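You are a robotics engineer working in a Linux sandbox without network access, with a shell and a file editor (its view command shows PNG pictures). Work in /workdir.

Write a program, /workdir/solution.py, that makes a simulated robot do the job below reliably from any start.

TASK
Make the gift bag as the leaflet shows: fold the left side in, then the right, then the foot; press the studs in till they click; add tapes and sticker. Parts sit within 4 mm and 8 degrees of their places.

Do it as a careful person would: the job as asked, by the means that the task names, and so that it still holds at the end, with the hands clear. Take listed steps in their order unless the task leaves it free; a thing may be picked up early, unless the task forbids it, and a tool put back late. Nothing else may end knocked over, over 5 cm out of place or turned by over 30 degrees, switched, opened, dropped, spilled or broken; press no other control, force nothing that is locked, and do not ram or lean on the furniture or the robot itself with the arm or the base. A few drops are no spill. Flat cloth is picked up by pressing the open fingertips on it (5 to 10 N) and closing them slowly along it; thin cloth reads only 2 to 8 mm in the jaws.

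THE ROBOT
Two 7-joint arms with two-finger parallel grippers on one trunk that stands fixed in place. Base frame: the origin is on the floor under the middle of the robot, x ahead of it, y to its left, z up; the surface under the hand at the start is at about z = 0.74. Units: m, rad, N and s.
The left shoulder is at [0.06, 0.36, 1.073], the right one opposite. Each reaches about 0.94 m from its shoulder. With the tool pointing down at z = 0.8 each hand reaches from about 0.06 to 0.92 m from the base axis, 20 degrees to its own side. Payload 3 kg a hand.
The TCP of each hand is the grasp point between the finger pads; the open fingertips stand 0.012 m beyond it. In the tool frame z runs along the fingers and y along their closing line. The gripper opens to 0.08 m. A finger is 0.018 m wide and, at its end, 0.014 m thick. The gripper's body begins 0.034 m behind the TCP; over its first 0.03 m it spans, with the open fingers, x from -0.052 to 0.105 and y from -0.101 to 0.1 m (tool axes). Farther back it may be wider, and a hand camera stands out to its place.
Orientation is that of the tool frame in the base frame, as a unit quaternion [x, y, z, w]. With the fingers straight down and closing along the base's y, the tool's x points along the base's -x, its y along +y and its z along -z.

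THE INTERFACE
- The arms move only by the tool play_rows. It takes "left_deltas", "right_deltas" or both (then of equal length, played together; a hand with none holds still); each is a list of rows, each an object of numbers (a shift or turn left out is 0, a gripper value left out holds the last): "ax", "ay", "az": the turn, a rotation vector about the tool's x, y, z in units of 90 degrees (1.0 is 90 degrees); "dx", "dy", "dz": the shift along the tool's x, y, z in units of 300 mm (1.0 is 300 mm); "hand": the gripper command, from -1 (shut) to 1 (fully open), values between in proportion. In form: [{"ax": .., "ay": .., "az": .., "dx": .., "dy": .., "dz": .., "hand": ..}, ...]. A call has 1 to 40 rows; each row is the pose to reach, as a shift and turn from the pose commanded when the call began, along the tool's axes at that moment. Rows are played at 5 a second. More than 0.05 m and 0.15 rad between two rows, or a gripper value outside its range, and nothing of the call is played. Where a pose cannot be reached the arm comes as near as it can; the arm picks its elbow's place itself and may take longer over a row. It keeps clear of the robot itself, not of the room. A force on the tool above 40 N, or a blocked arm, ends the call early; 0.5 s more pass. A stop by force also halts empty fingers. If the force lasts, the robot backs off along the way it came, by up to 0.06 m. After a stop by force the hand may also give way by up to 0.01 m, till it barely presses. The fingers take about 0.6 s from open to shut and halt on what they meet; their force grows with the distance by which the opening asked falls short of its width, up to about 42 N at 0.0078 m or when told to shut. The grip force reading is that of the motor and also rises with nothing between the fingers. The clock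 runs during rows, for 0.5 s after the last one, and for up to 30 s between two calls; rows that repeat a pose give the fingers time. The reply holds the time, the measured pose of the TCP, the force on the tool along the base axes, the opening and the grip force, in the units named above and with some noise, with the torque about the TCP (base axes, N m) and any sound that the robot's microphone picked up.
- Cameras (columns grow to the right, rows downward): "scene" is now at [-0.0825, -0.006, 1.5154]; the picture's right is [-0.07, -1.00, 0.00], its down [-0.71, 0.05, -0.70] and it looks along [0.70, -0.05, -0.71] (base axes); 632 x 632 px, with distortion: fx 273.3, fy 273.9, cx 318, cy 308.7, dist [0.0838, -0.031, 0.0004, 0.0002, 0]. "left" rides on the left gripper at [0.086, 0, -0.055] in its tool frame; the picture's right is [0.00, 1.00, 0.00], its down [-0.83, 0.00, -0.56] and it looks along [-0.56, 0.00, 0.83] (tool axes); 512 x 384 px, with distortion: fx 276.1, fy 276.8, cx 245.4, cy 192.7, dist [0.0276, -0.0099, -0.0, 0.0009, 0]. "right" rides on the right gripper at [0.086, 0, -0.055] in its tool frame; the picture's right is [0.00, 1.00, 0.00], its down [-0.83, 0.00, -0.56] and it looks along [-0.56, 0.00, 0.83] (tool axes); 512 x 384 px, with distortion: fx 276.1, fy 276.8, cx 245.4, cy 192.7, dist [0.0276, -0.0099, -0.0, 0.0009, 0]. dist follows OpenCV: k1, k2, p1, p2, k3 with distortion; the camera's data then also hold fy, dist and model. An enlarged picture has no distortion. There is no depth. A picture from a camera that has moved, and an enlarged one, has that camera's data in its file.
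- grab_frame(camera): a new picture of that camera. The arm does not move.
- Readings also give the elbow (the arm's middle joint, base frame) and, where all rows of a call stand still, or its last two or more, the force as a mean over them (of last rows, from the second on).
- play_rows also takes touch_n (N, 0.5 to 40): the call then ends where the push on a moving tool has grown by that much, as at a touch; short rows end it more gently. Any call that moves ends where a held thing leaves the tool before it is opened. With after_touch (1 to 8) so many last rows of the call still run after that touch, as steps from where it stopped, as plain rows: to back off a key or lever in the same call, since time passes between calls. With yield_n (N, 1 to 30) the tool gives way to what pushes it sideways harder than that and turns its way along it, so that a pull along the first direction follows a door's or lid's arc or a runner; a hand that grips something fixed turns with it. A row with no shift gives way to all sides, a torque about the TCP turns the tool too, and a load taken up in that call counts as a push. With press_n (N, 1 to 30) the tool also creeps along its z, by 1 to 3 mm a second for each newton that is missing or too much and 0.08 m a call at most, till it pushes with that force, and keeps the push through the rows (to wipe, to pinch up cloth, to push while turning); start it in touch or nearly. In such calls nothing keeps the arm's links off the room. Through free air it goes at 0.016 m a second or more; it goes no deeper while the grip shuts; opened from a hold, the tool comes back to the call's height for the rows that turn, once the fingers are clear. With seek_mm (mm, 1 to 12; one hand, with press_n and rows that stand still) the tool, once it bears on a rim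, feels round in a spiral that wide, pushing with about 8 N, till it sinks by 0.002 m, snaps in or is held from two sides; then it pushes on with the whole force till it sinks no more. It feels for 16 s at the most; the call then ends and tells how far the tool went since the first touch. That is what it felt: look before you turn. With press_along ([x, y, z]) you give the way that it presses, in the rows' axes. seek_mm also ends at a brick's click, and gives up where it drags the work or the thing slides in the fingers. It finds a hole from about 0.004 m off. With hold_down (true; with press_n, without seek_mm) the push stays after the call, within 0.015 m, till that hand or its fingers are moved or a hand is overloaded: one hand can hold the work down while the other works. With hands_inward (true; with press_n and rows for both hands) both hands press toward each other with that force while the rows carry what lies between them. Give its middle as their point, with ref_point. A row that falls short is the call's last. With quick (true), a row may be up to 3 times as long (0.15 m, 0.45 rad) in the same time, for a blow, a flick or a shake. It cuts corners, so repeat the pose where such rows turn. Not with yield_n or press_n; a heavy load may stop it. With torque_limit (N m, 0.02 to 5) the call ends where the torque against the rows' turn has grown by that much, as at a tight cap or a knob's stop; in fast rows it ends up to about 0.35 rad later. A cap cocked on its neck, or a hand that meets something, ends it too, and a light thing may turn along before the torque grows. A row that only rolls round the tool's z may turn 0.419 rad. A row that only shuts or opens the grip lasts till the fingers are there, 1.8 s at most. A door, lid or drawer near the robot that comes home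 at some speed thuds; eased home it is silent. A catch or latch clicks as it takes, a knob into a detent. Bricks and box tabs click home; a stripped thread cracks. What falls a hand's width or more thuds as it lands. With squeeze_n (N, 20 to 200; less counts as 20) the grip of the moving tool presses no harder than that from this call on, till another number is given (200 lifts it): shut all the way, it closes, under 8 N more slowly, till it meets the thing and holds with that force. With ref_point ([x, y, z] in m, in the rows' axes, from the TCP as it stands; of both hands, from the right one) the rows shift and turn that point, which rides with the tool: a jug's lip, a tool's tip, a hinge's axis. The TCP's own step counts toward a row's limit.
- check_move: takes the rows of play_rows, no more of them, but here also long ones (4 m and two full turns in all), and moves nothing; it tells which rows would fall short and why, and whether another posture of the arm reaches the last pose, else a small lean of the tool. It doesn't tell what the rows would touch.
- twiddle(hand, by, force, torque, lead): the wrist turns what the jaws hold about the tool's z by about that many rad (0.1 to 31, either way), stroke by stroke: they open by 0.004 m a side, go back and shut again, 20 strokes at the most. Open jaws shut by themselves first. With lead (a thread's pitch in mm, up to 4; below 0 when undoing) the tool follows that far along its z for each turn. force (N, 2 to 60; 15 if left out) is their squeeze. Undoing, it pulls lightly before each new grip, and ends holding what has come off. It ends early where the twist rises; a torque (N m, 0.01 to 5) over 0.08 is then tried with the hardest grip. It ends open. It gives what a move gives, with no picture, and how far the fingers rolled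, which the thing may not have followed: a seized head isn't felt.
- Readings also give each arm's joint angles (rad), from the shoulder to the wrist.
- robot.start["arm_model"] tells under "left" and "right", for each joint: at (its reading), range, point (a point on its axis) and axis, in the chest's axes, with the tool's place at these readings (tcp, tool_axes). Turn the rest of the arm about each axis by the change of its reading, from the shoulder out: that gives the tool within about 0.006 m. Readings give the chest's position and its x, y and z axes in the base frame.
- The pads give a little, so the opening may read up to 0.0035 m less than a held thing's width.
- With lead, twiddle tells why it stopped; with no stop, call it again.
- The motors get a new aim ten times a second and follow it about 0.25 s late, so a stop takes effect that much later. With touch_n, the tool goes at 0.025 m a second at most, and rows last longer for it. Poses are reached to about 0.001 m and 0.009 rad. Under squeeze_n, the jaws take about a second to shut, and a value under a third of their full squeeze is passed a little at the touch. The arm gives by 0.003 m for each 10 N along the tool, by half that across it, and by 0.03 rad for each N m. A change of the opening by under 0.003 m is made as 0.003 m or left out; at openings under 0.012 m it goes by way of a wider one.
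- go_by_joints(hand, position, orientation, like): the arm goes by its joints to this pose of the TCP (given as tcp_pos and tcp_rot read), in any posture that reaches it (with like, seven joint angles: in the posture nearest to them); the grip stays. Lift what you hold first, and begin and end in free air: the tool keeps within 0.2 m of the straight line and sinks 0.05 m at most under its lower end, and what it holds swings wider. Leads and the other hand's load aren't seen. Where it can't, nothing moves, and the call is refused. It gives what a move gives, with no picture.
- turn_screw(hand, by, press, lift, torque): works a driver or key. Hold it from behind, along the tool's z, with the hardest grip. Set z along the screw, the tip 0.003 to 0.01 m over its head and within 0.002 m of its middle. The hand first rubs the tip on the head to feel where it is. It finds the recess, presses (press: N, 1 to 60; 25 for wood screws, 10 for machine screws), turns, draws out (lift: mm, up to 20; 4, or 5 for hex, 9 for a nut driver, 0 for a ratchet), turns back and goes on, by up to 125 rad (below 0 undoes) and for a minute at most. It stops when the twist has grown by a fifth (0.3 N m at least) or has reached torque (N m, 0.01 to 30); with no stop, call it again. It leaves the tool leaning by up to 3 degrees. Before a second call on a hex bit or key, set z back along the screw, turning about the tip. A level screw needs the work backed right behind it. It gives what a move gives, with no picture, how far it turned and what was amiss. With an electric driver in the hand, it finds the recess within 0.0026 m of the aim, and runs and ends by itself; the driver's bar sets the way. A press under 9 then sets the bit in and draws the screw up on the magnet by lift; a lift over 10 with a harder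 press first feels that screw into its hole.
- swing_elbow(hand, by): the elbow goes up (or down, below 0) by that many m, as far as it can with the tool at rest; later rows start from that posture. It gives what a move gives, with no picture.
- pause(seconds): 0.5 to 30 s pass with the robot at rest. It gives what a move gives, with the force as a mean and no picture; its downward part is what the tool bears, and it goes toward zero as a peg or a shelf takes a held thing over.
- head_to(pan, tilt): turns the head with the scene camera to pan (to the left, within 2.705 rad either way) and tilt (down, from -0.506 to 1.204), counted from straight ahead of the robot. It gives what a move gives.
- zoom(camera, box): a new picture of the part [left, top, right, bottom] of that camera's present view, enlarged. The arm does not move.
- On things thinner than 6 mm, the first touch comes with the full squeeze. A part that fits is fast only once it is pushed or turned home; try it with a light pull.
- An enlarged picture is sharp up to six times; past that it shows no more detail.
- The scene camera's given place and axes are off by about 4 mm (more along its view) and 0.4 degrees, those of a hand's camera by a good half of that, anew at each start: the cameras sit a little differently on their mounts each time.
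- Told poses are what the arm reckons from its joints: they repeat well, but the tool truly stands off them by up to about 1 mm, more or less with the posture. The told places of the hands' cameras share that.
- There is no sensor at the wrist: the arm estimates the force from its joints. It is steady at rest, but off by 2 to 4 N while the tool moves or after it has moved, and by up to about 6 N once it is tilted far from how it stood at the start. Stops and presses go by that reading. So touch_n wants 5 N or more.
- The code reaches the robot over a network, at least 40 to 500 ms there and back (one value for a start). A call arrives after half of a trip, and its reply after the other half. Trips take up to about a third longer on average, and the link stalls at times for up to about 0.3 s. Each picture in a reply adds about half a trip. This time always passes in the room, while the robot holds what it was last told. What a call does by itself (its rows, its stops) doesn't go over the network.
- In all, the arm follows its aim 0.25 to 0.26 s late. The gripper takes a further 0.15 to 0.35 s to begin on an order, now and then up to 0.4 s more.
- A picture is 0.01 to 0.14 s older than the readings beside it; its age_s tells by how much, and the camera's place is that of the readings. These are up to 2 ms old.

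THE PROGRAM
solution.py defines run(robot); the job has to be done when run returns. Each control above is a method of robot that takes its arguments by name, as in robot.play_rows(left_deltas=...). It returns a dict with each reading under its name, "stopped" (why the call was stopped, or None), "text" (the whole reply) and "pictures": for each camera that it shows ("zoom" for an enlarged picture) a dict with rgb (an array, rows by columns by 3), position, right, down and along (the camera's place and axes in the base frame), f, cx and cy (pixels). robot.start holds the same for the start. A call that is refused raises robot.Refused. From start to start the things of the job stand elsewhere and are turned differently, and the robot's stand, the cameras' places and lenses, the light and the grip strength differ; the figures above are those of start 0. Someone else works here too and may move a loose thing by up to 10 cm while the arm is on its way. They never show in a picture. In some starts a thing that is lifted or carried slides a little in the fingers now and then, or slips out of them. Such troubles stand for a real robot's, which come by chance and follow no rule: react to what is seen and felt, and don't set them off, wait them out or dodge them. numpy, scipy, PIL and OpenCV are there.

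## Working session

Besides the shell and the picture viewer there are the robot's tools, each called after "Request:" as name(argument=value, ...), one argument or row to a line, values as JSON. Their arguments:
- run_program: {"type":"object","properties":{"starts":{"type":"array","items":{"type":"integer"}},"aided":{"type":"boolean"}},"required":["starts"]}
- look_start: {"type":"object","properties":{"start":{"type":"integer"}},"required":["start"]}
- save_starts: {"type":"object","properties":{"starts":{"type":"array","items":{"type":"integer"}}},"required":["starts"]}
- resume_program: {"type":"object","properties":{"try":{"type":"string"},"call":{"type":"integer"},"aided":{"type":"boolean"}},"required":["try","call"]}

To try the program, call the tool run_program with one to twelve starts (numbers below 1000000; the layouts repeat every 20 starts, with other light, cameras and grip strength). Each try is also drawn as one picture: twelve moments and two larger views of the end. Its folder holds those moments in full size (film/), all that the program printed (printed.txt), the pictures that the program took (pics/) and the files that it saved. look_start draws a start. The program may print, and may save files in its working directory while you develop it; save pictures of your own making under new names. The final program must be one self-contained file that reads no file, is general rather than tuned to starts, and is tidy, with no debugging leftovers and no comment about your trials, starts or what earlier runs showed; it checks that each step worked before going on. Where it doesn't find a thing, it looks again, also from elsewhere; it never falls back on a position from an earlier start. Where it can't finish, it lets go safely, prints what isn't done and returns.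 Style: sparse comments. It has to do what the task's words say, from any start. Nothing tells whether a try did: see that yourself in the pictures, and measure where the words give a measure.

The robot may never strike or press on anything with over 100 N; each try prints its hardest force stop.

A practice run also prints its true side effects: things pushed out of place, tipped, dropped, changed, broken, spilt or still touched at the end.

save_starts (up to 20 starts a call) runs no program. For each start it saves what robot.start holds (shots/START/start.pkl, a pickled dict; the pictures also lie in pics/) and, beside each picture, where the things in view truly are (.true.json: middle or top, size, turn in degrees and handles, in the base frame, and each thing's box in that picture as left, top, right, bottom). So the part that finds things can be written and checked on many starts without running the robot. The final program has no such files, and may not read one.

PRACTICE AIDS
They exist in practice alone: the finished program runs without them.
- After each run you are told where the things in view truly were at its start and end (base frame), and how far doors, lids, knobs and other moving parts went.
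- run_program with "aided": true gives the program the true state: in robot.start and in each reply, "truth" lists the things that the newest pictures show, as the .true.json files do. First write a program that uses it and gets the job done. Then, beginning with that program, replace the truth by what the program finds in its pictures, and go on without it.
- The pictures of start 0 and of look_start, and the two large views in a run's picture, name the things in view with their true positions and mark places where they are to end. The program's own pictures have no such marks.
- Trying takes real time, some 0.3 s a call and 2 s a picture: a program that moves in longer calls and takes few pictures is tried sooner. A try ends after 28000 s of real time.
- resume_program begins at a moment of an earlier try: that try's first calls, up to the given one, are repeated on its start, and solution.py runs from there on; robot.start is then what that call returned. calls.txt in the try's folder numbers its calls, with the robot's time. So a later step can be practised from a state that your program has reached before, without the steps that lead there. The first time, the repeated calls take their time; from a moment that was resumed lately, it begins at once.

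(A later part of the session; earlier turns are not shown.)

View /workdir/runs/002_start1/pics/000_scene.png

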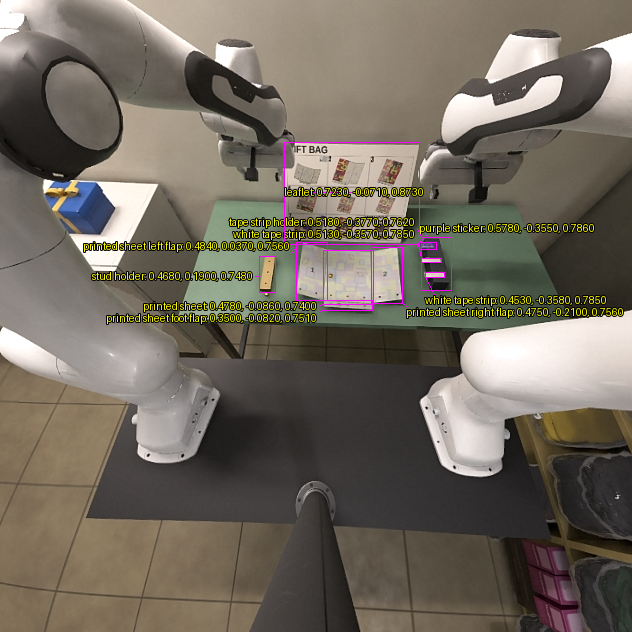

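View /workdir/runs/002_start1/pics/000_left.png

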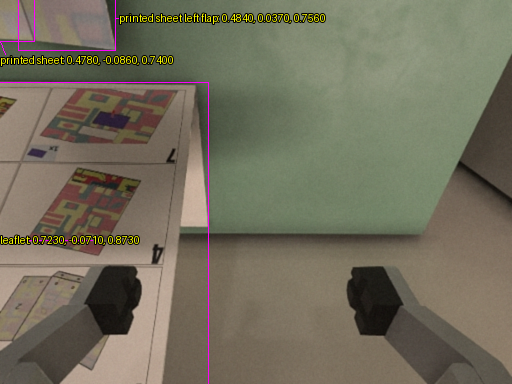

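```bash
cd /workdir; cat > tab.py <<'E'
import json,pickle,sys
for s in range(20):
    d=pickle.load(open(f'shots/{s}/start.pkl','rb'))
    T={}
    print('---',s,d['left_tcp_pos'],d['right_tcp_pos'],d['head pan, tilt'],d['chest position'])
    seen=set()
    for c in ('scene','left','right'):
        for t in json.load(open(f'shots/{s}/pics/000_{c}.true.json'))['things']:
            k=(t['name'],tuple(t['centre']))
            if k in seen: continue
            seen.add(k)
            if 'flap' in t['name']: print('   ',t['name'],t['centre'],t['now'],t['pivot'])
            else: print('   ',t['name'],t['centre'],t.get('size'),t.get('yaw'),t.get('tilt'))
E
python3 tab.py
cat > solution.py <<'E'
import numpy as np, cv2
def run(robot):
    r=robot.zoom(camera='scene',box=[280,135,425,250])
    print(r['text'])
    r=robot.zoom(camera='scene',box=[280,135,355,200])
    r=robot.zoom(camera='scene',box=[350,135,425,200])
    r=robot.zoom(camera='scene',box=[280,185,355,250])
    r=robot.zoom(camera='scene',box=[350,185,425,250])
    r=robot.zoom(camera='scene',box=[250,225,360,325])
    r=robot.zoom(camera='scene',box=[350,225,460,325])
    print({k:v for k,v in r['pictures']['zoom'].items() if k!='rgb'},r['pictures']['zoom']['rgb'].shape)
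E
```

```text
--- 0 [0.4887, 0.3057, 1.0452] [0.6323, -0.2002, 1.076] [-0.073, 0.794] [0.0, 0.0001, 1.0729]
    printed sheet [0.708, 0.084, 0.74] [0.16, 0.22, 0.001] -99.0 0
    white tape strip [0.639, -0.302, 0.785] [0.06, 0.019, 0.0] -66.0 0
    white tape strip [0.694, -0.278, 0.785] [0.06, 0.019, 0.0] -66.0 0
    purple sticker [0.753, -0.25, 0.786] [0.052, 0.03, 0.0] -66.0 0
    gold press stud [0.689, 0.266, 0.747] [0.014, 0.014, 0.014] 38.0 0
    gold press stud [0.815, 0.303, 0.747] [0.014, 0.014, 0.014] 67.0 0
    gold press stud [0.645, 0.16, 0.748] [0.014, 0.014, 0.014] -151.0 0
    tape strip holder [0.707, -0.294, 0.762] [0.05, 0.19, 0.045] -66.0 0
    printed sheet right flap [0.69, -0.039, 0.756] 19.7 [0.696, 0.005, 0.742]
    printed sheet foot flap [0.581, 0.104, 0.751] 32.0 [0.599, 0.101, 0.743]
    stud holder [0.718, 0.34, 0.748] [0.036, 0.14, 0.016] -90.0 0
    printed sheet left flap [0.728, 0.206, 0.756] 19.7 [0.721, 0.163, 0.741]
--- 1 [0.645, 0.1898, 0.9849] [0.5036, -0.3188, 1.0433] [0.033, 1.047] [-0.0, -0.0002, 1.0729]
    printed sheet [0.478, -0.086, 0.74] [0.16, 0.22, 0.001] -92.0 0
    white tape strip [0.453, -0.358, 0.785] [0.06, 0.019, 0.0] -90.0 0
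    white tape strip [0.513, -0.357, 0.785] [0.06, 0.019, 0.0] -90.0 0
    purple sticker [0.578, -0.355, 0.786] [0.052, 0.03, 0.0] -90.0 0
    gold press stud [0.465, -0.026, 0.748] [0.014, 0.014, 0.014] 18.0 0
    tape strip holder [0.518, -0.377, 0.762] [0.05, 0.19, 0.045] -90.0 0
    stud holder [0.468, 0.19, 0.748] [0.036, 0.14, 0.016] -90.0 0
    printed sheet right flap [0.475, -0.21, 0.756] 19.7 [0.476, -0.166, 0.742]
    leaflet [0.723, -0.071, 0.873] [0.42, 0.193, 0.265] -90.0 0
    printed sheet left flap [0.484, 0.037, 0.756] 19.7 [0.482, -0.006, 0.741]
    printed sheet foot flap [0.35, -0.082, 0.751] 32.0 [0.368, -0.082, 0.743]
--- 2 [0.4794, 0.0727, 1.0187] [0.5106, -0.4161, 1.0756] [-0.281, 1.114] [-0.0001, -0.0001, 1.0729]
    printed sheet [0.427, -0.11, 0.74] [0.16, 0.22, 0.001] -109.0 0
    white tape strip [0.34, -0.448, 0.785] [0.06, 0.019, 0.0] -74.0 0
    white tape strip [0.398, -0.432, 0.785] [0.06, 0.019, 0.0] -74.0 0
    purple sticker [0.46, -0.412, 0.786] [0.052, 0.03, 0.0] -74.0 0
    gold press stud [0.49, 0.142, 0.747] [0.014, 0.014, 0.014] -99.0 0
    gold press stud [0.439, -0.093, 0.748] [0.014, 0.014, 0.014] 32.0 0
    gold press stud [0.521, -0.063, 0.748] [0.014, 0.014, 0.014] -70.0 0
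    printed sheet left flap [0.468, 0.007, 0.756] 19.5 [0.454, -0.034, 0.741]
    stud holder [0.418, 0.19, 0.748] [0.036, 0.14, 0.016] -90.0 0
    leaflet [0.685, -0.097, 0.873] [0.42, 0.193, 0.265] -92.0 0
    tape strip holder [0.408, -0.449, 0.762] [0.05, 0.19, 0.045] -74.0 0
    printed sheet foot flap [0.306, -0.068, 0.751] 32.0 [0.323, -0.074, 0.743]
    printed sheet right flap [0.388, -0.227, 0.756] 19.5 [0.402, -0.186, 0.742]
--- 3 [0.6115, 0.311, 0.997] [0.5399, -0.1931, 1.0295] [0.133, 1.096] [-0.0001, 0.0, 1.073]
    printed sheet [0.49, 0.015, 0.74] [0.16, 0.22, 0.001] -109.0 0
    white tape strip [0.368, -0.167, 0.785] [0.06, 0.019, 0.0] -102.0 0
    white tape strip [0.426, -0.18, 0.785] [0.06, 0.019, 0.0] -102.0 0
    purple sticker [0.49, -0.191, 0.786] [0.052, 0.03, 0.0] -102.0 0
    gold press stud [0.315, 0.262, 0.747] [0.014, 0.014, 0.014] 33.0 0
    gold press stud [0.36, 0.357, 0.747] [0.014, 0.014, 0.014] 167.0 0
    gold press stud [0.327, 0.165, 0.747] [0.014, 0.014, 0.014] 81.0 0
    stud holder [0.468, 0.29, 0.748] [0.036, 0.14, 0.016] -90.0 0
    tape strip holder [0.427, -0.2, 0.762] [0.05, 0.19, 0.045] -102.0 0
    printed sheet right flap [0.45, -0.102, 0.756] 19.7 [0.464, -0.06, 0.742]
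    printed sheet left flap [0.532, 0.131, 0.756] 19.7 [0.517, 0.091, 0.741]
    leaflet [0.736, 0.011, 0.873] [0.42, 0.193, 0.265] -90.0 0
    printed sheet foot flap [0.369, 0.058, 0.751] 32.0 [0.386, 0.052, 0.743]
--- 4 [0.469, 0.2344, 1.0631] [0.6148, -0.1319, 1.0282] [0.019, 0.646] [-0.0001, 0.0001, 1.0729]
    printed sheet [0.562, 0.043, 0.74] [0.16, 0.22, 0.001] -88.0 0
    white tape strip [0.464, -0.299, 0.785] [0.06, 0.019, 0.0] -120.0 0
    white tape strip [0.516, -0.329, 0.785] [0.06, 0.019, 0.0] -120.0 0
    purple sticker [0.573, -0.36, 0.786] [0.052, 0.03, 0.0] -120.0 0
    gold press stud [0.484, 0.315, 0.747] [0.014, 0.014, 0.014] 121.0 0
    gold press stud [0.643, 0.352, 0.747] [0.014, 0.014, 0.014] 152.0 0
    gold press stud [0.661, 0.234, 0.747] [0.014, 0.014, 0.014] -44.0 0
    printed sheet right flap [0.569, -0.081, 0.756] 19.7 [0.566, -0.037, 0.742]
    leaflet [0.826, -0.002, 0.873] [0.42, 0.193, 0.265] -90.0 0
    printed sheet left flap [0.559, 0.166, 0.756] 19.7 [0.56, 0.123, 0.741]
    stud holder [0.568, 0.29, 0.748] [0.036, 0.14, 0.016] -90.0 0
    tape strip holder [0.51, -0.349, 0.762] [0.05, 0.19, 0.045] -120.0 0
    printed sheet foot flap [0.435, 0.037, 0.751] 32.0 [0.452, 0.038, 0.743]
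--- 5 [0.6017, 0.256, 0.9763] [0.6476, -0.1756, 1.0283] [-0.141, 0.99] [0.0, 0.0001, 1.0729]
    printed sheet [0.414, 0.028, 0.74] [0.16, 0.22, 0.001] -110.0 0
    white tape strip [0.368, -0.285, 0.785] [0.06, 0.019, 0.0] -121.0 0
    white tape strip [0.42, -0.316, 0.785] [0.06, 0.019, 0.0] -121.0 0
    purple sticker [0.477, -0.348, 0.786] [0.052, 0.03, 0.0] -121.0 0
    leaflet [0.681, 0.124, 0.873] [0.42, 0.193, 0.265] -92.0 0
    printed sheet left flap [0.458, 0.143, 0.756] 19.7 [0.442, 0.102, 0.741]
    stud holder [0.418, 0.29, 0.748] [0.036, 0.14, 0.016] -90.0 0
    tape strip holder [0.414, -0.336, 0.762] [0.05, 0.19, 0.045] -121.0 0
    printed sheet right flap [0.373, -0.089, 0.756] 19.7 [0.387, -0.048, 0.742]
    printed sheet foot flap [0.294, 0.072, 0.751] 32.0 [0.311, 0.065, 0.743]
--- 6 [0.6336, 0.2404, 1.0473] [0.5247, -0.2691, 1.0187] [-0.016, 1.052] [-0.0001, 0.0, 1.073]
    printed sheet [0.457, -0.036, 0.74] [0.16, 0.22, 0.001] -64.0 0
    white tape strip [0.488, -0.333, 0.785] [0.06, 0.019, 0.0] -124.0 0
    white tape strip [0.538, -0.367, 0.785] [0.06, 0.019, 0.0] -124.0 0
    purple sticker [0.593, -0.402, 0.786] [0.052, 0.03, 0.0] -124.0 0
    gold press stud [0.593, 0.283, 0.747] [0.014, 0.014, 0.014] -99.0 0
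    gold press stud [0.425, -0.043, 0.748] [0.014, 0.014, 0.014] -37.0 0
    tape strip holder [0.531, -0.386, 0.762] [0.05, 0.19, 0.045] -124.0 0
    printed sheet right flap [0.512, -0.147, 0.756] 19.7 [0.492, -0.108, 0.742]
    stud holder [0.468, 0.24, 0.748] [0.036, 0.14, 0.016] -90.0 0
    leaflet [0.73, -0.039, 0.873] [0.42, 0.193, 0.265] -89.0 0
    printed sheet foot flap [0.342, -0.092, 0.751] 32.0 [0.358, -0.084, 0.743]
    printed sheet left flap [0.404, 0.076, 0.756] 19.7 [0.423, 0.036, 0.741]
--- 7 [0.6033, 0.3448, 1.0307] [0.6804, -0.1525, 1.0386] [-0.007, 0.981] [0.0, 0.0001, 1.0728]
    printed sheet [0.399, 0.01, 0.74] [0.16, 0.22, 0.001] -73.0 0
    white tape strip [0.407, -0.236, 0.785] [0.06, 0.019, 0.0] -95.0 0
    white tape strip [0.467, -0.241, 0.785] [0.06, 0.019, 0.0] -95.0 0
    purple sticker [0.532, -0.244, 0.786] [0.052, 0.03, 0.0] -95.0 0
    leaflet [0.682, 0.01, 0.873] [0.42, 0.193, 0.265] -90.0 0
    stud holder [0.418, 0.29, 0.748] [0.036, 0.14, 0.016] -90.0 0
    tape strip holder [0.47, -0.261, 0.762] [0.05, 0.19, 0.045] -95.0 0
    printed sheet right flap [0.437, -0.108, 0.756] 19.7 [0.424, -0.066, 0.742]
    printed sheet left flap [0.365, 0.129, 0.756] 19.7 [0.377, 0.087, 0.741]
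--- 8 [0.5426, 0.2275, 1.0681] [0.6279, -0.1897, 0.9894] [-0.056, 0.55] [0.0001, 0.0003, 1.073]
    printed sheet [0.715, 0.027, 0.74] [0.16, 0.22, 0.001] 85.0 0
    white tape strip [0.631, -0.319, 0.785] [0.06, 0.019, 0.0] -129.0 0
    white tape strip [0.678, -0.357, 0.785] [0.06, 0.019, 0.0] -129.0 0
    purple sticker [0.73, -0.396, 0.786] [0.052, 0.03, 0.0] -129.0 0
    gold press stud [0.767, 0.328, 0.747] [0.014, 0.014, 0.014] -34.0 0
    gold press stud [0.831, 0.284, 0.747] [0.014, 0.014, 0.014] 145.0 0
    gold press stud [0.837, 0.244, 0.747] [0.014, 0.014, 0.014] 92.0 0
    printed sheet left flap [0.703, -0.096, 0.756] 19.5 [0.707, -0.053, 0.741]
    tape strip holder [0.669, -0.376, 0.762] [0.05, 0.19, 0.045] -129.0 0
    stud holder [0.718, 0.24, 0.748] [0.036, 0.14, 0.016] -90.0 0
    printed sheet right flap [0.725, 0.15, 0.756] 19.5 [0.721, 0.107, 0.742]
    printed sheet foot flap [0.843, 0.016, 0.751] 32.0 [0.825, 0.017, 0.743]
--- 9 [0.5519, 0.1814, 0.9951] [0.5989, -0.2648, 0.9743] [-0.035, 0.92] [0.0, 0.0, 1.073]
    printed sheet [0.415, -0.027, 0.74] [0.16, 0.22, 0.001] -89.0 0
    white tape strip [0.445, -0.32, 0.785] [0.06, 0.019, 0.0] -104.0 0
    white tape strip [0.504, -0.334, 0.785] [0.06, 0.019, 0.0] -104.0 0
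    purple sticker [0.567, -0.347, 0.786] [0.052, 0.03, 0.0] -104.0 0
    gold press stud [0.459, -0.019, 0.748] [0.014, 0.014, 0.014] -160.0 0
    gold press stud [0.46, 0.029, 0.748] [0.014, 0.014, 0.014] -147.0 0
    gold press stud [0.331, 0.319, 0.747] [0.014, 0.014, 0.014] 147.0 0
    tape strip holder [0.504, -0.355, 0.762] [0.05, 0.19, 0.045] -104.0 0
    leaflet [0.678, 0.041, 0.873] [0.42, 0.193, 0.265] -86.0 0
    printed sheet left flap [0.414, 0.097, 0.756] 19.7 [0.414, 0.053, 0.741]
    stud holder [0.418, 0.29, 0.748] [0.036, 0.14, 0.016] -90.0 0
    printed sheet right flap [0.419, -0.151, 0.756] 19.7 [0.418, -0.107, 0.742]
    printed sheet foot flap [0.287, -0.029, 0.751] 32.0 [0.305, -0.029, 0.743]
--- 10 [0.5074, 0.2885, 0.9946] [0.572, -0.242, 1.0075] [0.129, 1.183] [-0.0001, -0.0001, 1.0729]
    printed sheet [0.393, 0.0, 0.74] [0.16, 0.22, 0.001] -97.0 0
    white tape strip [0.37, -0.305, 0.785] [0.06, 0.019, 0.0] -98.0 0
    white tape strip [0.43, -0.313, 0.785] [0.06, 0.019, 0.0] -98.0 0
    purple sticker [0.494, -0.32, 0.786] [0.052, 0.03, 0.0] -98.0 0
    gold press stud [0.483, 0.331, 0.747] [0.014, 0.014, 0.014] 76.0 0
    stud holder [0.418, 0.29, 0.748] [0.036, 0.14, 0.016] -90.0 0
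    tape strip holder [0.432, -0.334, 0.762] [0.05, 0.19, 0.045] -98.0 0
    printed sheet left flap [0.409, 0.123, 0.756] 19.7 [0.403, 0.08, 0.741]
    printed sheet right flap [0.38, -0.123, 0.756] 19.7 [0.384, -0.079, 0.742]
    leaflet [0.681, 0.042, 0.873] [0.42, 0.193, 0.265] -91.0 0
    printed sheet foot flap [0.266, 0.016, 0.751] 32.0 [0.284, 0.013, 0.743]
--- 11 [0.5896, 0.2586, 1.0109] [0.5425, -0.3494, 1.0683] [-0.129, 1.103] [-0.0002, -0.0, 1.073]
    printed sheet [0.466, -0.095, 0.74] [0.16, 0.22, 0.001] -102.0 0
    white tape strip [0.346, -0.388, 0.785] [0.06, 0.019, 0.0] -84.0 0
    white tape strip [0.405, -0.382, 0.785] [0.06, 0.019, 0.0] -84.0 0
    purple sticker [0.47, -0.373, 0.786] [0.052, 0.03, 0.0] -84.0 0
    gold press stud [0.594, 0.294, 0.747] [0.014, 0.014, 0.014] 116.0 0
    gold press stud [0.583, 0.213, 0.747] [0.014, 0.014, 0.014] 18.0 0
    gold press stud [0.345, 0.103, 0.747] [0.014, 0.014, 0.014] 116.0 0
    stud holder [0.468, 0.24, 0.748] [0.036, 0.14, 0.016] -90.0 0
    leaflet [0.72, 0.022, 0.873] [0.42, 0.193, 0.265] -90.0 0
    tape strip holder [0.412, -0.401, 0.762] [0.05, 0.19, 0.045] -84.0 0
    printed sheet right flap [0.442, -0.217, 0.756] 19.5 [0.451, -0.174, 0.742]
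    printed sheet left flap [0.492, 0.025, 0.756] 19.5 [0.483, -0.017, 0.741]
--- 12 [0.5913, 0.2738, 1.0253] [0.5356, -0.2004, 1.0766] [-0.175, 0.801] [0.0, -0.0001, 1.0728]
    printed sheet [0.516, -0.017, 0.74] [0.16, 0.22, 0.001] -78.0 0
    white tape strip [0.399, -0.411, 0.785] [0.06, 0.019, 0.0] -58.0 0
    white tape strip [0.449, -0.379, 0.785] [0.06, 0.019, 0.0] -58.0 0
    purple sticker [0.503, -0.343, 0.786] [0.052, 0.03, 0.0] -58.0 0
    gold press stud [0.422, 0.158, 0.747] [0.014, 0.014, 0.014] -130.0 0
    gold press stud [0.583, -0.006, 0.748] [0.014, 0.014, 0.014] 18.0 0
    gold press stud [0.47, 0.283, 0.747] [0.014, 0.014, 0.014] -74.0 0
    stud holder [0.518, 0.24, 0.748] [0.036, 0.14, 0.016] -90.0 0
    printed sheet right flap [0.543, -0.138, 0.756] 19.7 [0.534, -0.095, 0.742]
    printed sheet left flap [0.492, 0.104, 0.756] 19.7 [0.501, 0.062, 0.741]
    tape strip holder [0.464, -0.394, 0.762] [0.05, 0.19, 0.045] -58.0 0
    leaflet [0.783, 0.004, 0.873] [0.42, 0.193, 0.265] -89.0 0
    printed sheet foot flap [0.391, -0.044, 0.751] 32.0 [0.409, -0.04, 0.743]
--- 13 [0.5807, 0.1264, 1.0211] [0.4557, -0.297, 1.0046] [-0.084, 0.871] [0.0, -0.0002, 1.0731]
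    printed sheet [0.429, -0.097, 0.74] [0.16, 0.22, 0.001] -98.0 0
    white tape strip [0.426, -0.386, 0.785] [0.06, 0.019, 0.0] -126.0 0
    white tape strip [0.475, -0.422, 0.785] [0.06, 0.019, 0.0] -126.0 0
    purple sticker [0.529, -0.458, 0.786] [0.052, 0.03, 0.0] -126.0 0
    gold press stud [0.594, -0.089, 0.747] [0.014, 0.014, 0.014] 46.0 0
    gold press stud [0.588, -0.131, 0.747] [0.014, 0.014, 0.014] 168.0 0
    printed sheet right flap [0.414, -0.22, 0.756] 19.5 [0.42, -0.176, 0.742]
    tape strip holder [0.467, -0.441, 0.762] [0.05, 0.19, 0.045] -126.0 0
    stud holder [0.452, 0.202, 0.748] [0.036, 0.14, 0.016] -126.0 0
    printed sheet left flap [0.448, 0.025, 0.756] 19.5 [0.441, -0.018, 0.741]
    leaflet [0.73, -0.129, 0.873] [0.42, 0.193, 0.265] -91.0 0
    printed sheet foot flap [0.303, -0.08, 0.751] 32.0 [0.321, -0.082, 0.743]
--- 14 [0.5525, 0.326, 0.9904] [0.538, -0.1618, 1.0084] [-0.059, 0.829] [0.0002, 0.0002, 1.0731]
    printed sheet [0.635, 0.012, 0.74] [0.16, 0.22, 0.001] -91.0 0
    white tape strip [0.553, -0.303, 0.785] [0.06, 0.019, 0.0] -95.0 0
    white tape strip [0.613, -0.309, 0.785] [0.06, 0.019, 0.0] -95.0 0
    purple sticker [0.678, -0.313, 0.786] [0.052, 0.03, 0.0] -95.0 0
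    gold press stud [0.735, 0.142, 0.763] [0.014, 0.014, 0.014] 159.0 19
    gold press stud [0.528, 0.274, 0.747] [0.014, 0.014, 0.014] -71.0 0
    gold press stud [0.581, 0.278, 0.747] [0.014, 0.014, 0.014] 110.0 0
    stud holder [0.668, 0.29, 0.748] [0.036, 0.14, 0.016] -90.0 0
    printed sheet right flap [0.634, -0.112, 0.756] 19.7 [0.634, -0.068, 0.742]
    tape strip holder [0.616, -0.329, 0.762] [0.05, 0.19, 0.045] -95.0 0
    printed sheet foot flap [0.507, 0.014, 0.751] 32.0 [0.525, 0.014, 0.743]
    printed sheet left flap [0.638, 0.136, 0.756] 19.6 [0.637, 0.092, 0.741]
    leaflet [0.925, -0.012, 0.873] [0.42, 0.193, 0.265] -92.0 0
--- 15 [0.4533, 0.3892, 1.0427] [0.5441, -0.1052, 0.9928] [-0.023, 1.025] [-0.0, -0.0001, 1.073]
    printed sheet [0.393, 0.078, 0.74] [0.16, 0.22, 0.001] -95.0 0
    white tape strip [0.325, -0.299, 0.785] [0.06, 0.019, 0.0] -56.0 0
    white tape strip [0.375, -0.265, 0.785] [0.06, 0.019, 0.0] -56.0 0
    purple sticker [0.427, -0.227, 0.786] [0.052, 0.03, 0.0] -56.0 0
    gold press stud [0.391, 0.353, 0.747] [0.014, 0.014, 0.014] 132.0 0
    gold press stud [0.444, 0.123, 0.748] [0.014, 0.014, 0.014] -94.0 0
    gold press stud [0.525, 0.309, 0.747] [0.014, 0.014, 0.014] -136.0 0
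    leaflet [0.651, 0.035, 0.873] [0.42, 0.193, 0.265] -86.0 0
    printed sheet right flap [0.385, -0.046, 0.756] 19.5 [0.388, -0.002, 0.742]
    stud holder [0.418, 0.29, 0.748] [0.036, 0.14, 0.016] -90.0 0
    tape strip holder [0.39, -0.279, 0.762] [0.05, 0.19, 0.045] -56.0 0
    printed sheet left flap [0.404, 0.201, 0.756] 19.5 [0.4, 0.157, 0.741]
    printed sheet foot flap [0.266, 0.088, 0.751] 32.0 [0.283, 0.086, 0.743]
--- 16 [0.4885, 0.1879, 1.0538] [0.5073, -0.2136, 1.0687] [-0.168, 0.993] [-0.0, -0.0001, 1.0731]
    printed sheet [0.394, -0.025, 0.74] [0.16, 0.22, 0.001] -93.0 0
    white tape strip [0.33, -0.246, 0.785] [0.06, 0.019, 0.0] -89.0 0
    white tape strip [0.39, -0.245, 0.785] [0.06, 0.019, 0.0] -89.0 0
    purple sticker [0.455, -0.241, 0.786] [0.052, 0.03, 0.0] -89.0 0
    gold press stud [0.524, 0.236, 0.747] [0.014, 0.014, 0.014] -28.0 0
    gold press stud [0.555, -0.029, 0.747] [0.014, 0.014, 0.014] -130.0 0
    stud holder [0.418, 0.24, 0.748] [0.036, 0.14, 0.016] -90.0 0
    printed sheet left flap [0.401, 0.098, 0.756] 19.7 [0.399, 0.054, 0.741]
    tape strip holder [0.395, -0.265, 0.762] [0.05, 0.19, 0.045] -89.0 0
    printed sheet right flap [0.39, -0.149, 0.756] 19.7 [0.391, -0.105, 0.742]
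    leaflet [0.683, -0.014, 0.873] [0.42, 0.193, 0.265] -91.0 0
    printed sheet foot flap [0.266, -0.019, 0.751] 32.0 [0.284, -0.02, 0.743]
--- 17 [0.5448, 0.1042, 0.9759] [0.4537, -0.3063, 0.9908] [-0.007, 0.916] [-0.0, -0.0, 1.073]
    printed sheet [0.399, -0.142, 0.74] [0.16, 0.22, 0.001] 76.0 0
    white tape strip [0.467, -0.402, 0.785] [0.06, 0.019, 0.0] -104.0 0
    white tape strip [0.525, -0.416, 0.785] [0.06, 0.019, 0.0] -104.0 0
    purple sticker [0.589, -0.43, 0.786] [0.052, 0.03, 0.0] -104.0 0
    gold press stud [0.512, 0.173, 0.747] [0.014, 0.014, 0.014] -85.0 0
    gold press stud [0.426, 0.235, 0.747] [0.014, 0.014, 0.014] 100.0 0
    gold press stud [0.363, 0.269, 0.747] [0.014, 0.014, 0.014] 2.0 0
    leaflet [0.665, -0.028, 0.873] [0.42, 0.193, 0.265] -88.0 0
    printed sheet left flap [0.369, -0.262, 0.756] 19.5 [0.379, -0.219, 0.741]
    tape strip holder [0.525, -0.437, 0.762] [0.05, 0.19, 0.045] -104.0 0
    stud holder [0.418, 0.19, 0.748] [0.036, 0.14, 0.016] -90.0 0
    printed sheet right flap [0.427, -0.021, 0.756] 19.5 [0.417, -0.064, 0.742]
    printed sheet foot flap [0.524, -0.172, 0.751] 32.0 [0.506, -0.168, 0.743]
--- 18 [0.5637, 0.2083, 1.0125] [0.574, -0.1876, 1.0509] [-0.077, 0.986] [0.0, -0.0, 1.0729]
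    printed sheet [0.508, 0.006, 0.74] [0.16, 0.22, 0.001] -90.0 0
    white tape strip [0.466, -0.296, 0.785] [0.06, 0.019, 0.0] -93.0 0
    white tape strip [0.526, -0.299, 0.785] [0.06, 0.019, 0.0] -93.0 0
    purple sticker [0.591, -0.3, 0.786] [0.052, 0.03, 0.0] -93.0 0
    gold press stud [0.319, 0.224, 0.747] [0.014, 0.014, 0.014] -115.0 0
    gold press stud [0.528, 0.303, 0.747] [0.014, 0.014, 0.014] 76.0 0
    gold press stud [0.547, 0.071, 0.748] [0.014, 0.014, 0.014] -109.0 0
    printed sheet left flap [0.509, 0.129, 0.756] 19.7 [0.509, 0.086, 0.741]
    stud holder [0.468, 0.24, 0.748] [0.036, 0.14, 0.016] -90.0 0
    printed sheet right flap [0.509, -0.118, 0.756] 19.7 [0.509, -0.074, 0.742]
    leaflet [0.736, -0.034, 0.873] [0.42, 0.193, 0.265] -88.0 0
    tape strip holder [0.53, -0.319, 0.762] [0.05, 0.19, 0.045] -93.0 0
    printed sheet foot flap [0.38, 0.006, 0.751] 32.0 [0.398, 0.006, 0.743]
--- 19 [0.6021, 0.0447, 0.9896] [0.455, -0.4517, 0.9814] [-0.155, 0.716] [0.0, -0.0001, 1.0731]
    printed sheet [0.522, -0.186, 0.74] [0.16, 0.22, 0.001] -81.0 0
    white tape strip [0.537, -0.45, 0.785] [0.06, 0.019, 0.0] -66.0 0
    white tape strip [0.592, -0.425, 0.785] [0.06, 0.019, 0.0] -66.0 0
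    purple sticker [0.65, -0.396, 0.786] [0.052, 0.03, 0.0] -66.0 0
    gold press stud [0.521, -0.114, 0.748] [0.014, 0.014, 0.014] -52.0 180
    gold press stud [0.579, 0.007, 0.747] [0.014, 0.014, 0.014] 65.0 0
    tape strip holder [0.605, -0.441, 0.762] [0.05, 0.19, 0.045] -66.0 0
    printed sheet left flap [0.503, -0.064, 0.756] 19.6 [0.51, -0.107, 0.741]
    printed sheet right flap [0.543, -0.308, 0.756] 19.6 [0.536, -0.265, 0.742]
    leaflet [0.777, -0.127, 0.873] [0.42, 0.193, 0.265] -91.0 0
    stud holder [0.518, 0.19, 0.748] [0.036, 0.14, 0.016] -90.0 0
    printed sheet foot flap [0.396, -0.207, 0.751] 32.0 [0.413, -0.204, 0.743]
```

Request:
run_program(
  starts=[1],
  aided=true,
)

```text
start 1: the program ran to its end; ended at 1 s after 7 calls; force stops 0; side effects: none; picture: runs/003_start1/film.png
truly, at the start (base frame, m): printed sheet middle [0.478, -0.086, 0.74], turned -92.0 degrees; white tape strip middle [0.453, -0.358, 0.785], turned -90.0 degrees; white tape strip middle [0.513, -0.357, 0.785], turned -90.0 degrees; purple sticker middle [0.578, -0.355, 0.786], turned -90.0 degrees; gold press stud middle [0.465, -0.026, 0.748], turned 18.0 degrees; tape strip holder middle [0.518, -0.377, 0.762], turned -90.0 degrees; stud holder middle [0.468, 0.19, 0.748], turned -90.0 degrees; printed sheet right flap middle [0.475, -0.21, 0.756], turned to 19.7 degrees (shut 180.0, open 0.0); leaflet middle [0.723, -0.071, 0.873], turned -90.0 degrees; printed sheet left flap middle [0.484, 0.037, 0.756], turned to 19.7 degrees (shut 180.0, open 0.0); printed sheet foot flap middle [0.35, -0.082, 0.751], turned to 32.0 degrees (shut 180.0, open 0.0)
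truly, at the end (base frame, m): printed sheet middle [0.478, -0.086, 0.74], turned -92.0 degrees; white tape strip middle [0.453, -0.358, 0.785], turned -90.0 degrees; white tape strip middle [0.513, -0.357, 0.785], turned -90.0 degrees; purple sticker middle [0.578, -0.355, 0.786], turned -90.0 degrees; gold press stud middle [0.465, -0.026, 0.748], turned 18.0 degrees; tape strip holder middle [0.518, -0.377, 0.762], turned -90.0 degrees; stud holder middle [0.468, 0.19, 0.748], turned -90.0 degrees; printed sheet right flap middle [0.475, -0.21, 0.756], turned to 19.7 degrees (shut 180.0, open 0.0); leaflet middle [0.723, -0.071, 0.873], turned -90.0 degrees; printed sheet left flap middle [0.484, 0.037, 0.756], turned to 19.7 degrees (shut 180.0, open 0.0); printed sheet foot flap middle [0.35, -0.082, 0.751], turned to 32.0 degrees (shut 180.0, open 0.0)
truly, parts that move: printed sheet right flap turns from 180 (shut) to 0 (open) degrees: 19.7 at the start, 19.7 to 19.7 on the way, 19.7 at the end; printed sheet left flap turns from 180 (shut) to 0 (open) degrees: 19.7 at the start, 19.7 to 19.7 on the way, 19.7 at the end; printed sheet foot flap turns from 180 (shut) to 0 (open) degrees: 32 at the start, 32 to 32 on the way, 32 at the end
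4.41 times; it has an f, cx and cy of its own
{'position': array([-0.0968,  0.0022,  1.4965]), 'right': array([ 0.0329, -0.9995,  0.    ]), 'down': array([-0.8655, -0.0285, -0.5001]), 'along': array([ 0.4998,  0.0165, -0.866 ]), 'f': 1582.6, 'cx': -186.8, 'cy': 511.8, 'age_s': 0.051} (632, 632, 3)
```

```bash
cd /workdir; ls -R runs/003_start1; cat runs/003_start1/printed.txt runs/003_start1/calls.txt; cat > mont.py <<'E'
import sys,cv2,numpy as np
def mont(files,out,cols=2,w=None):
    ims=[cv2.imread(f) if isinstance(f,str) else f for f in files]
    if w: ims=[cv2.resize(i,(w,int(i.shape[0]*w/i.shape[1])),interpolation=cv2.INTER_AREA if w<i.shape[1] else cv2.INTER_CUBIC) for i in ims]
    H=max(i.shape[0] for i in ims);W=max(i.shape[1] for i in ims)
    rows=(len(ims)+cols-1)//cols
    o=np.zeros((rows*H,cols*W,3),np.uint8)
    for k,i in enumerate(ims):
        o[k//cols*H:k//cols*H+i.shape[0],k%cols*W:k%cols*W+i.shape[1]]=i
    cv2.imwrite(out,o)
if __name__=='__main__':
    mont(sys.argv[4:],sys.argv[1],int(sys.argv[2]),int(sys.argv[3]) or None)
E
python3 mont.py /tmp/a.png 2 0 runs/003_start1/pics/00[2-5]*zoom*.png; python3 mont.py /tmp/b.png 2 0 runs/003_start1/pics/00[67]*zoom*.png
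```

```text
runs/003_start1:
calls.txt
film
film.png
pics
printed.txt
solution.py

runs/003_start1/film:
00_0s.png
01_0s.png
02_0s.png
03_0s.png
04_0s.png
05_0s.png
06_1s.png
07_1s.png
08_1s.png
09_1s.png
10_1s.png
11_1s.png

runs/003_start1/pics:
000_left.json
000_left.png
000_right.json
000_right.png
000_scene.json
000_scene.png
001_zoom.json
001_zoom.png
002_zoom.json
002_zoom.png
003_zoom.json
003_zoom.png
004_zoom.json
004_zoom.png
005_zoom.json
005_zoom.png
006_zoom.json
006_zoom.png
007_zoom.json
007_zoom.png
4.41 times; it has an f, cx and cy of its own
{'position': array([-0.0968,  0.0022,  1.4965]), 'right': array([ 0.0329, -0.9995,  0.    ]), 'down': array([-0.8655, -0.0285, -0.5001]), 'along': array([ 0.4998,  0.0165, -0.866 ]), 'f': 1582.6, 'cx': -186.8, 'cy': 511.8, 'age_s': 0.051} (632, 632, 3)
1 0.1 s zoom
2 0.3 s zoom
3 0.5 s zoom
4 0.7 s zoom
5 0.9 s zoom
6 1.1 s zoom
7 1.3 s zoom
```

View /tmp/a.png

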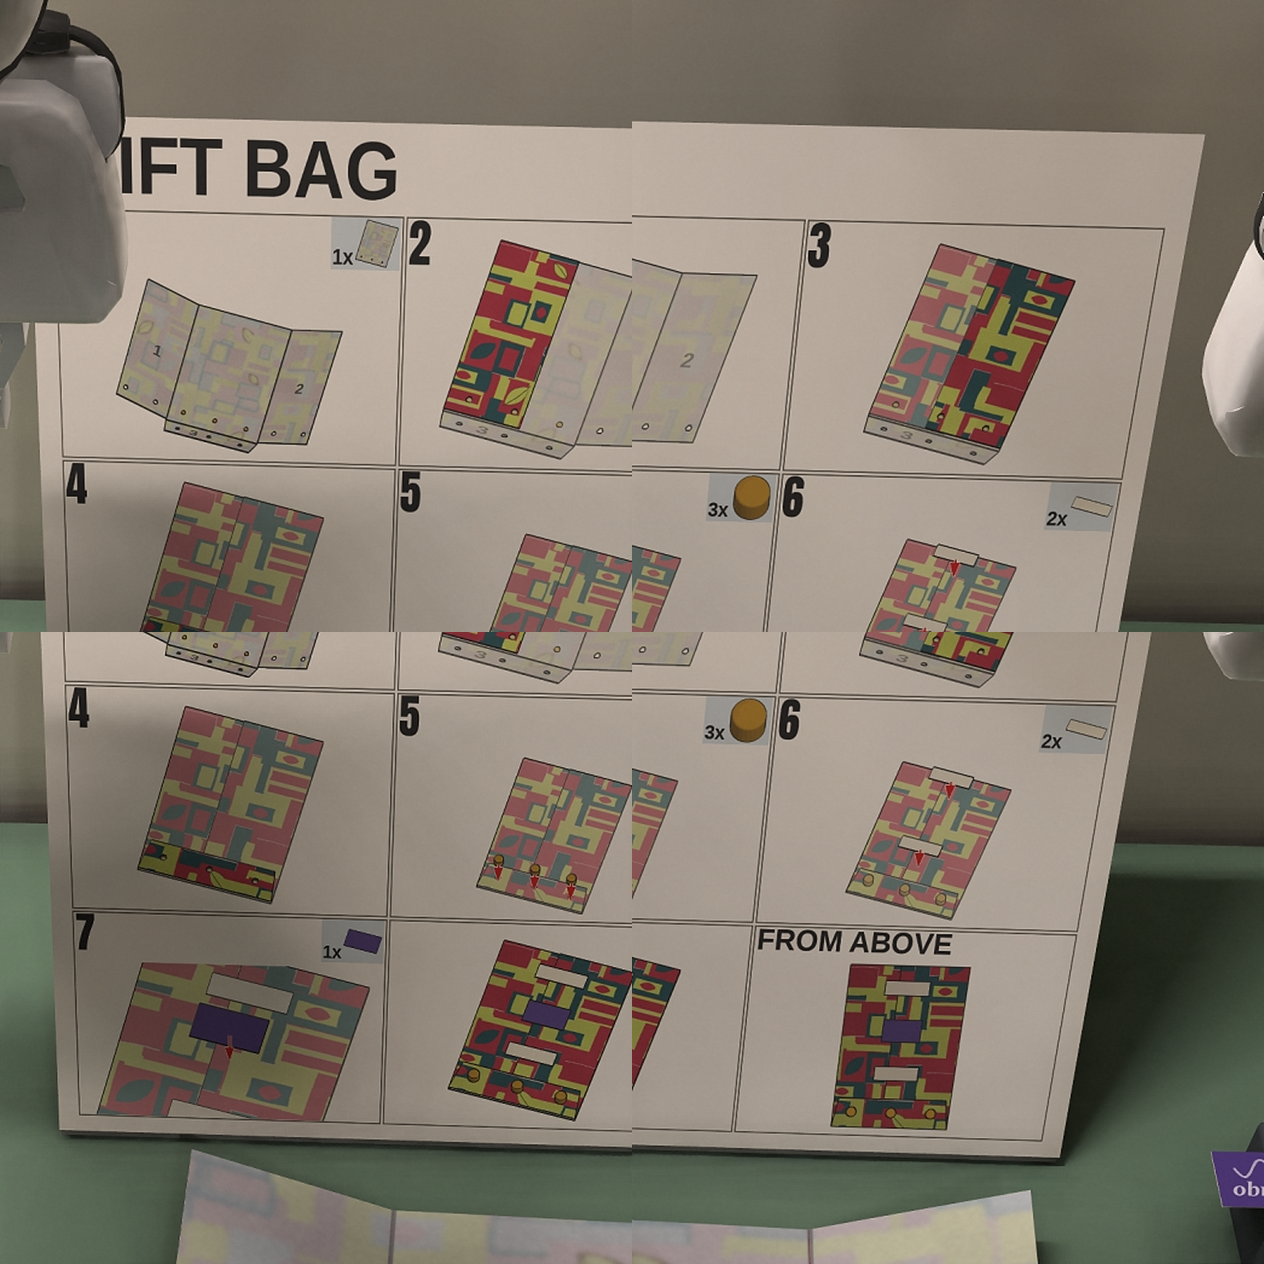

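View /tmp/b.png

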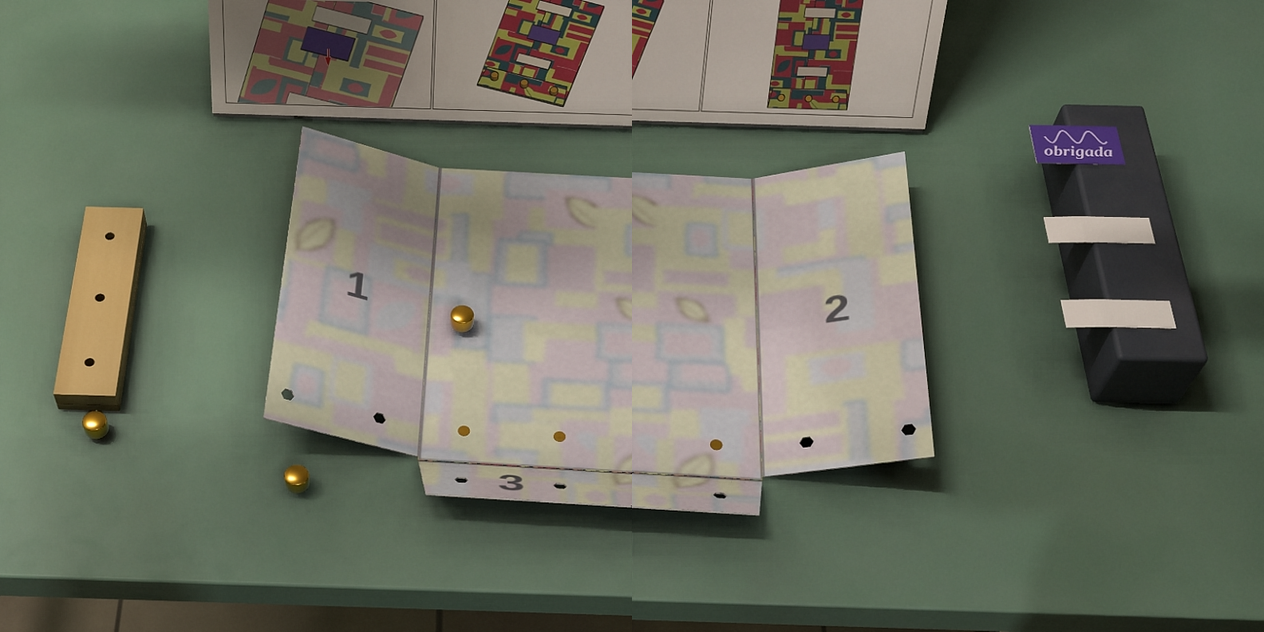

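View /workdir/runs/003_start1/film.png

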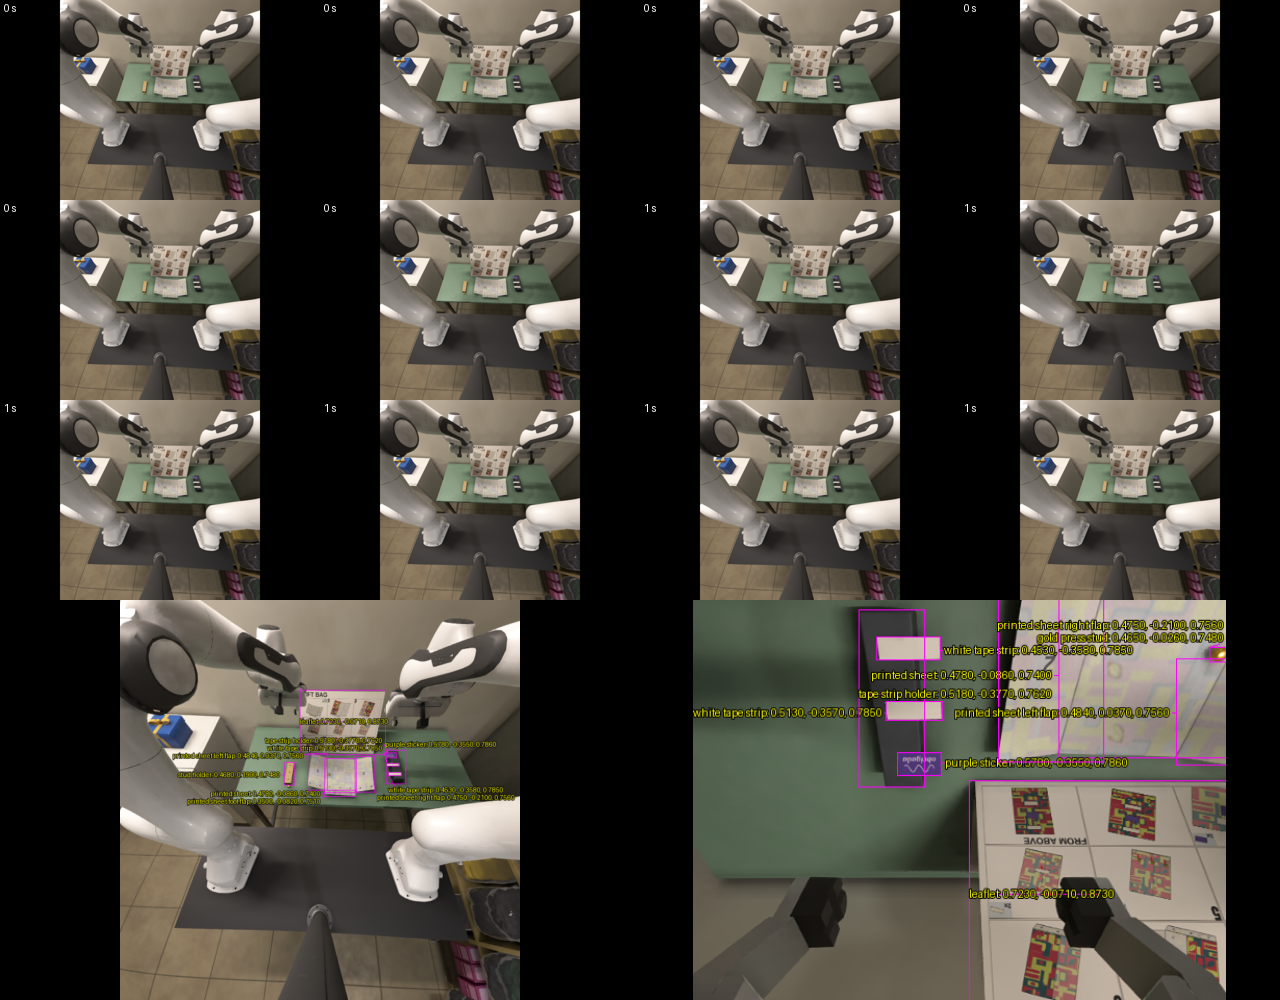

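```bash
cd /workdir; python3 - <<'E'
import cv2,pickle,numpy as np
from mont import mont
ims=[]
for s in range(20):
    d=pickle.load(open(f'shots/{s}/start.pkl','rb'))
    im=d['pictures']['scene']['rgb'][:,:,::-1].copy()
    import json
    T=json.load(open(f'shots/{s}/pics/000_scene.true.json'))['things']
    b=[t for t in T if t['name']=='printed sheet'][0]['box']
    cx,cy=(b[0]+b[2])//2,(b[1]+b[3])//2
    c=im[max(0,cy-140):cy+70,cx-150:cx+150].copy()
    cv2.putText(c,str(s),(5,20),0,0.7,(0,255,255),2)
    ims.append(c)
mont(ims,'/tmp/a.png',4,400)
E
```

```text
(no output)
```

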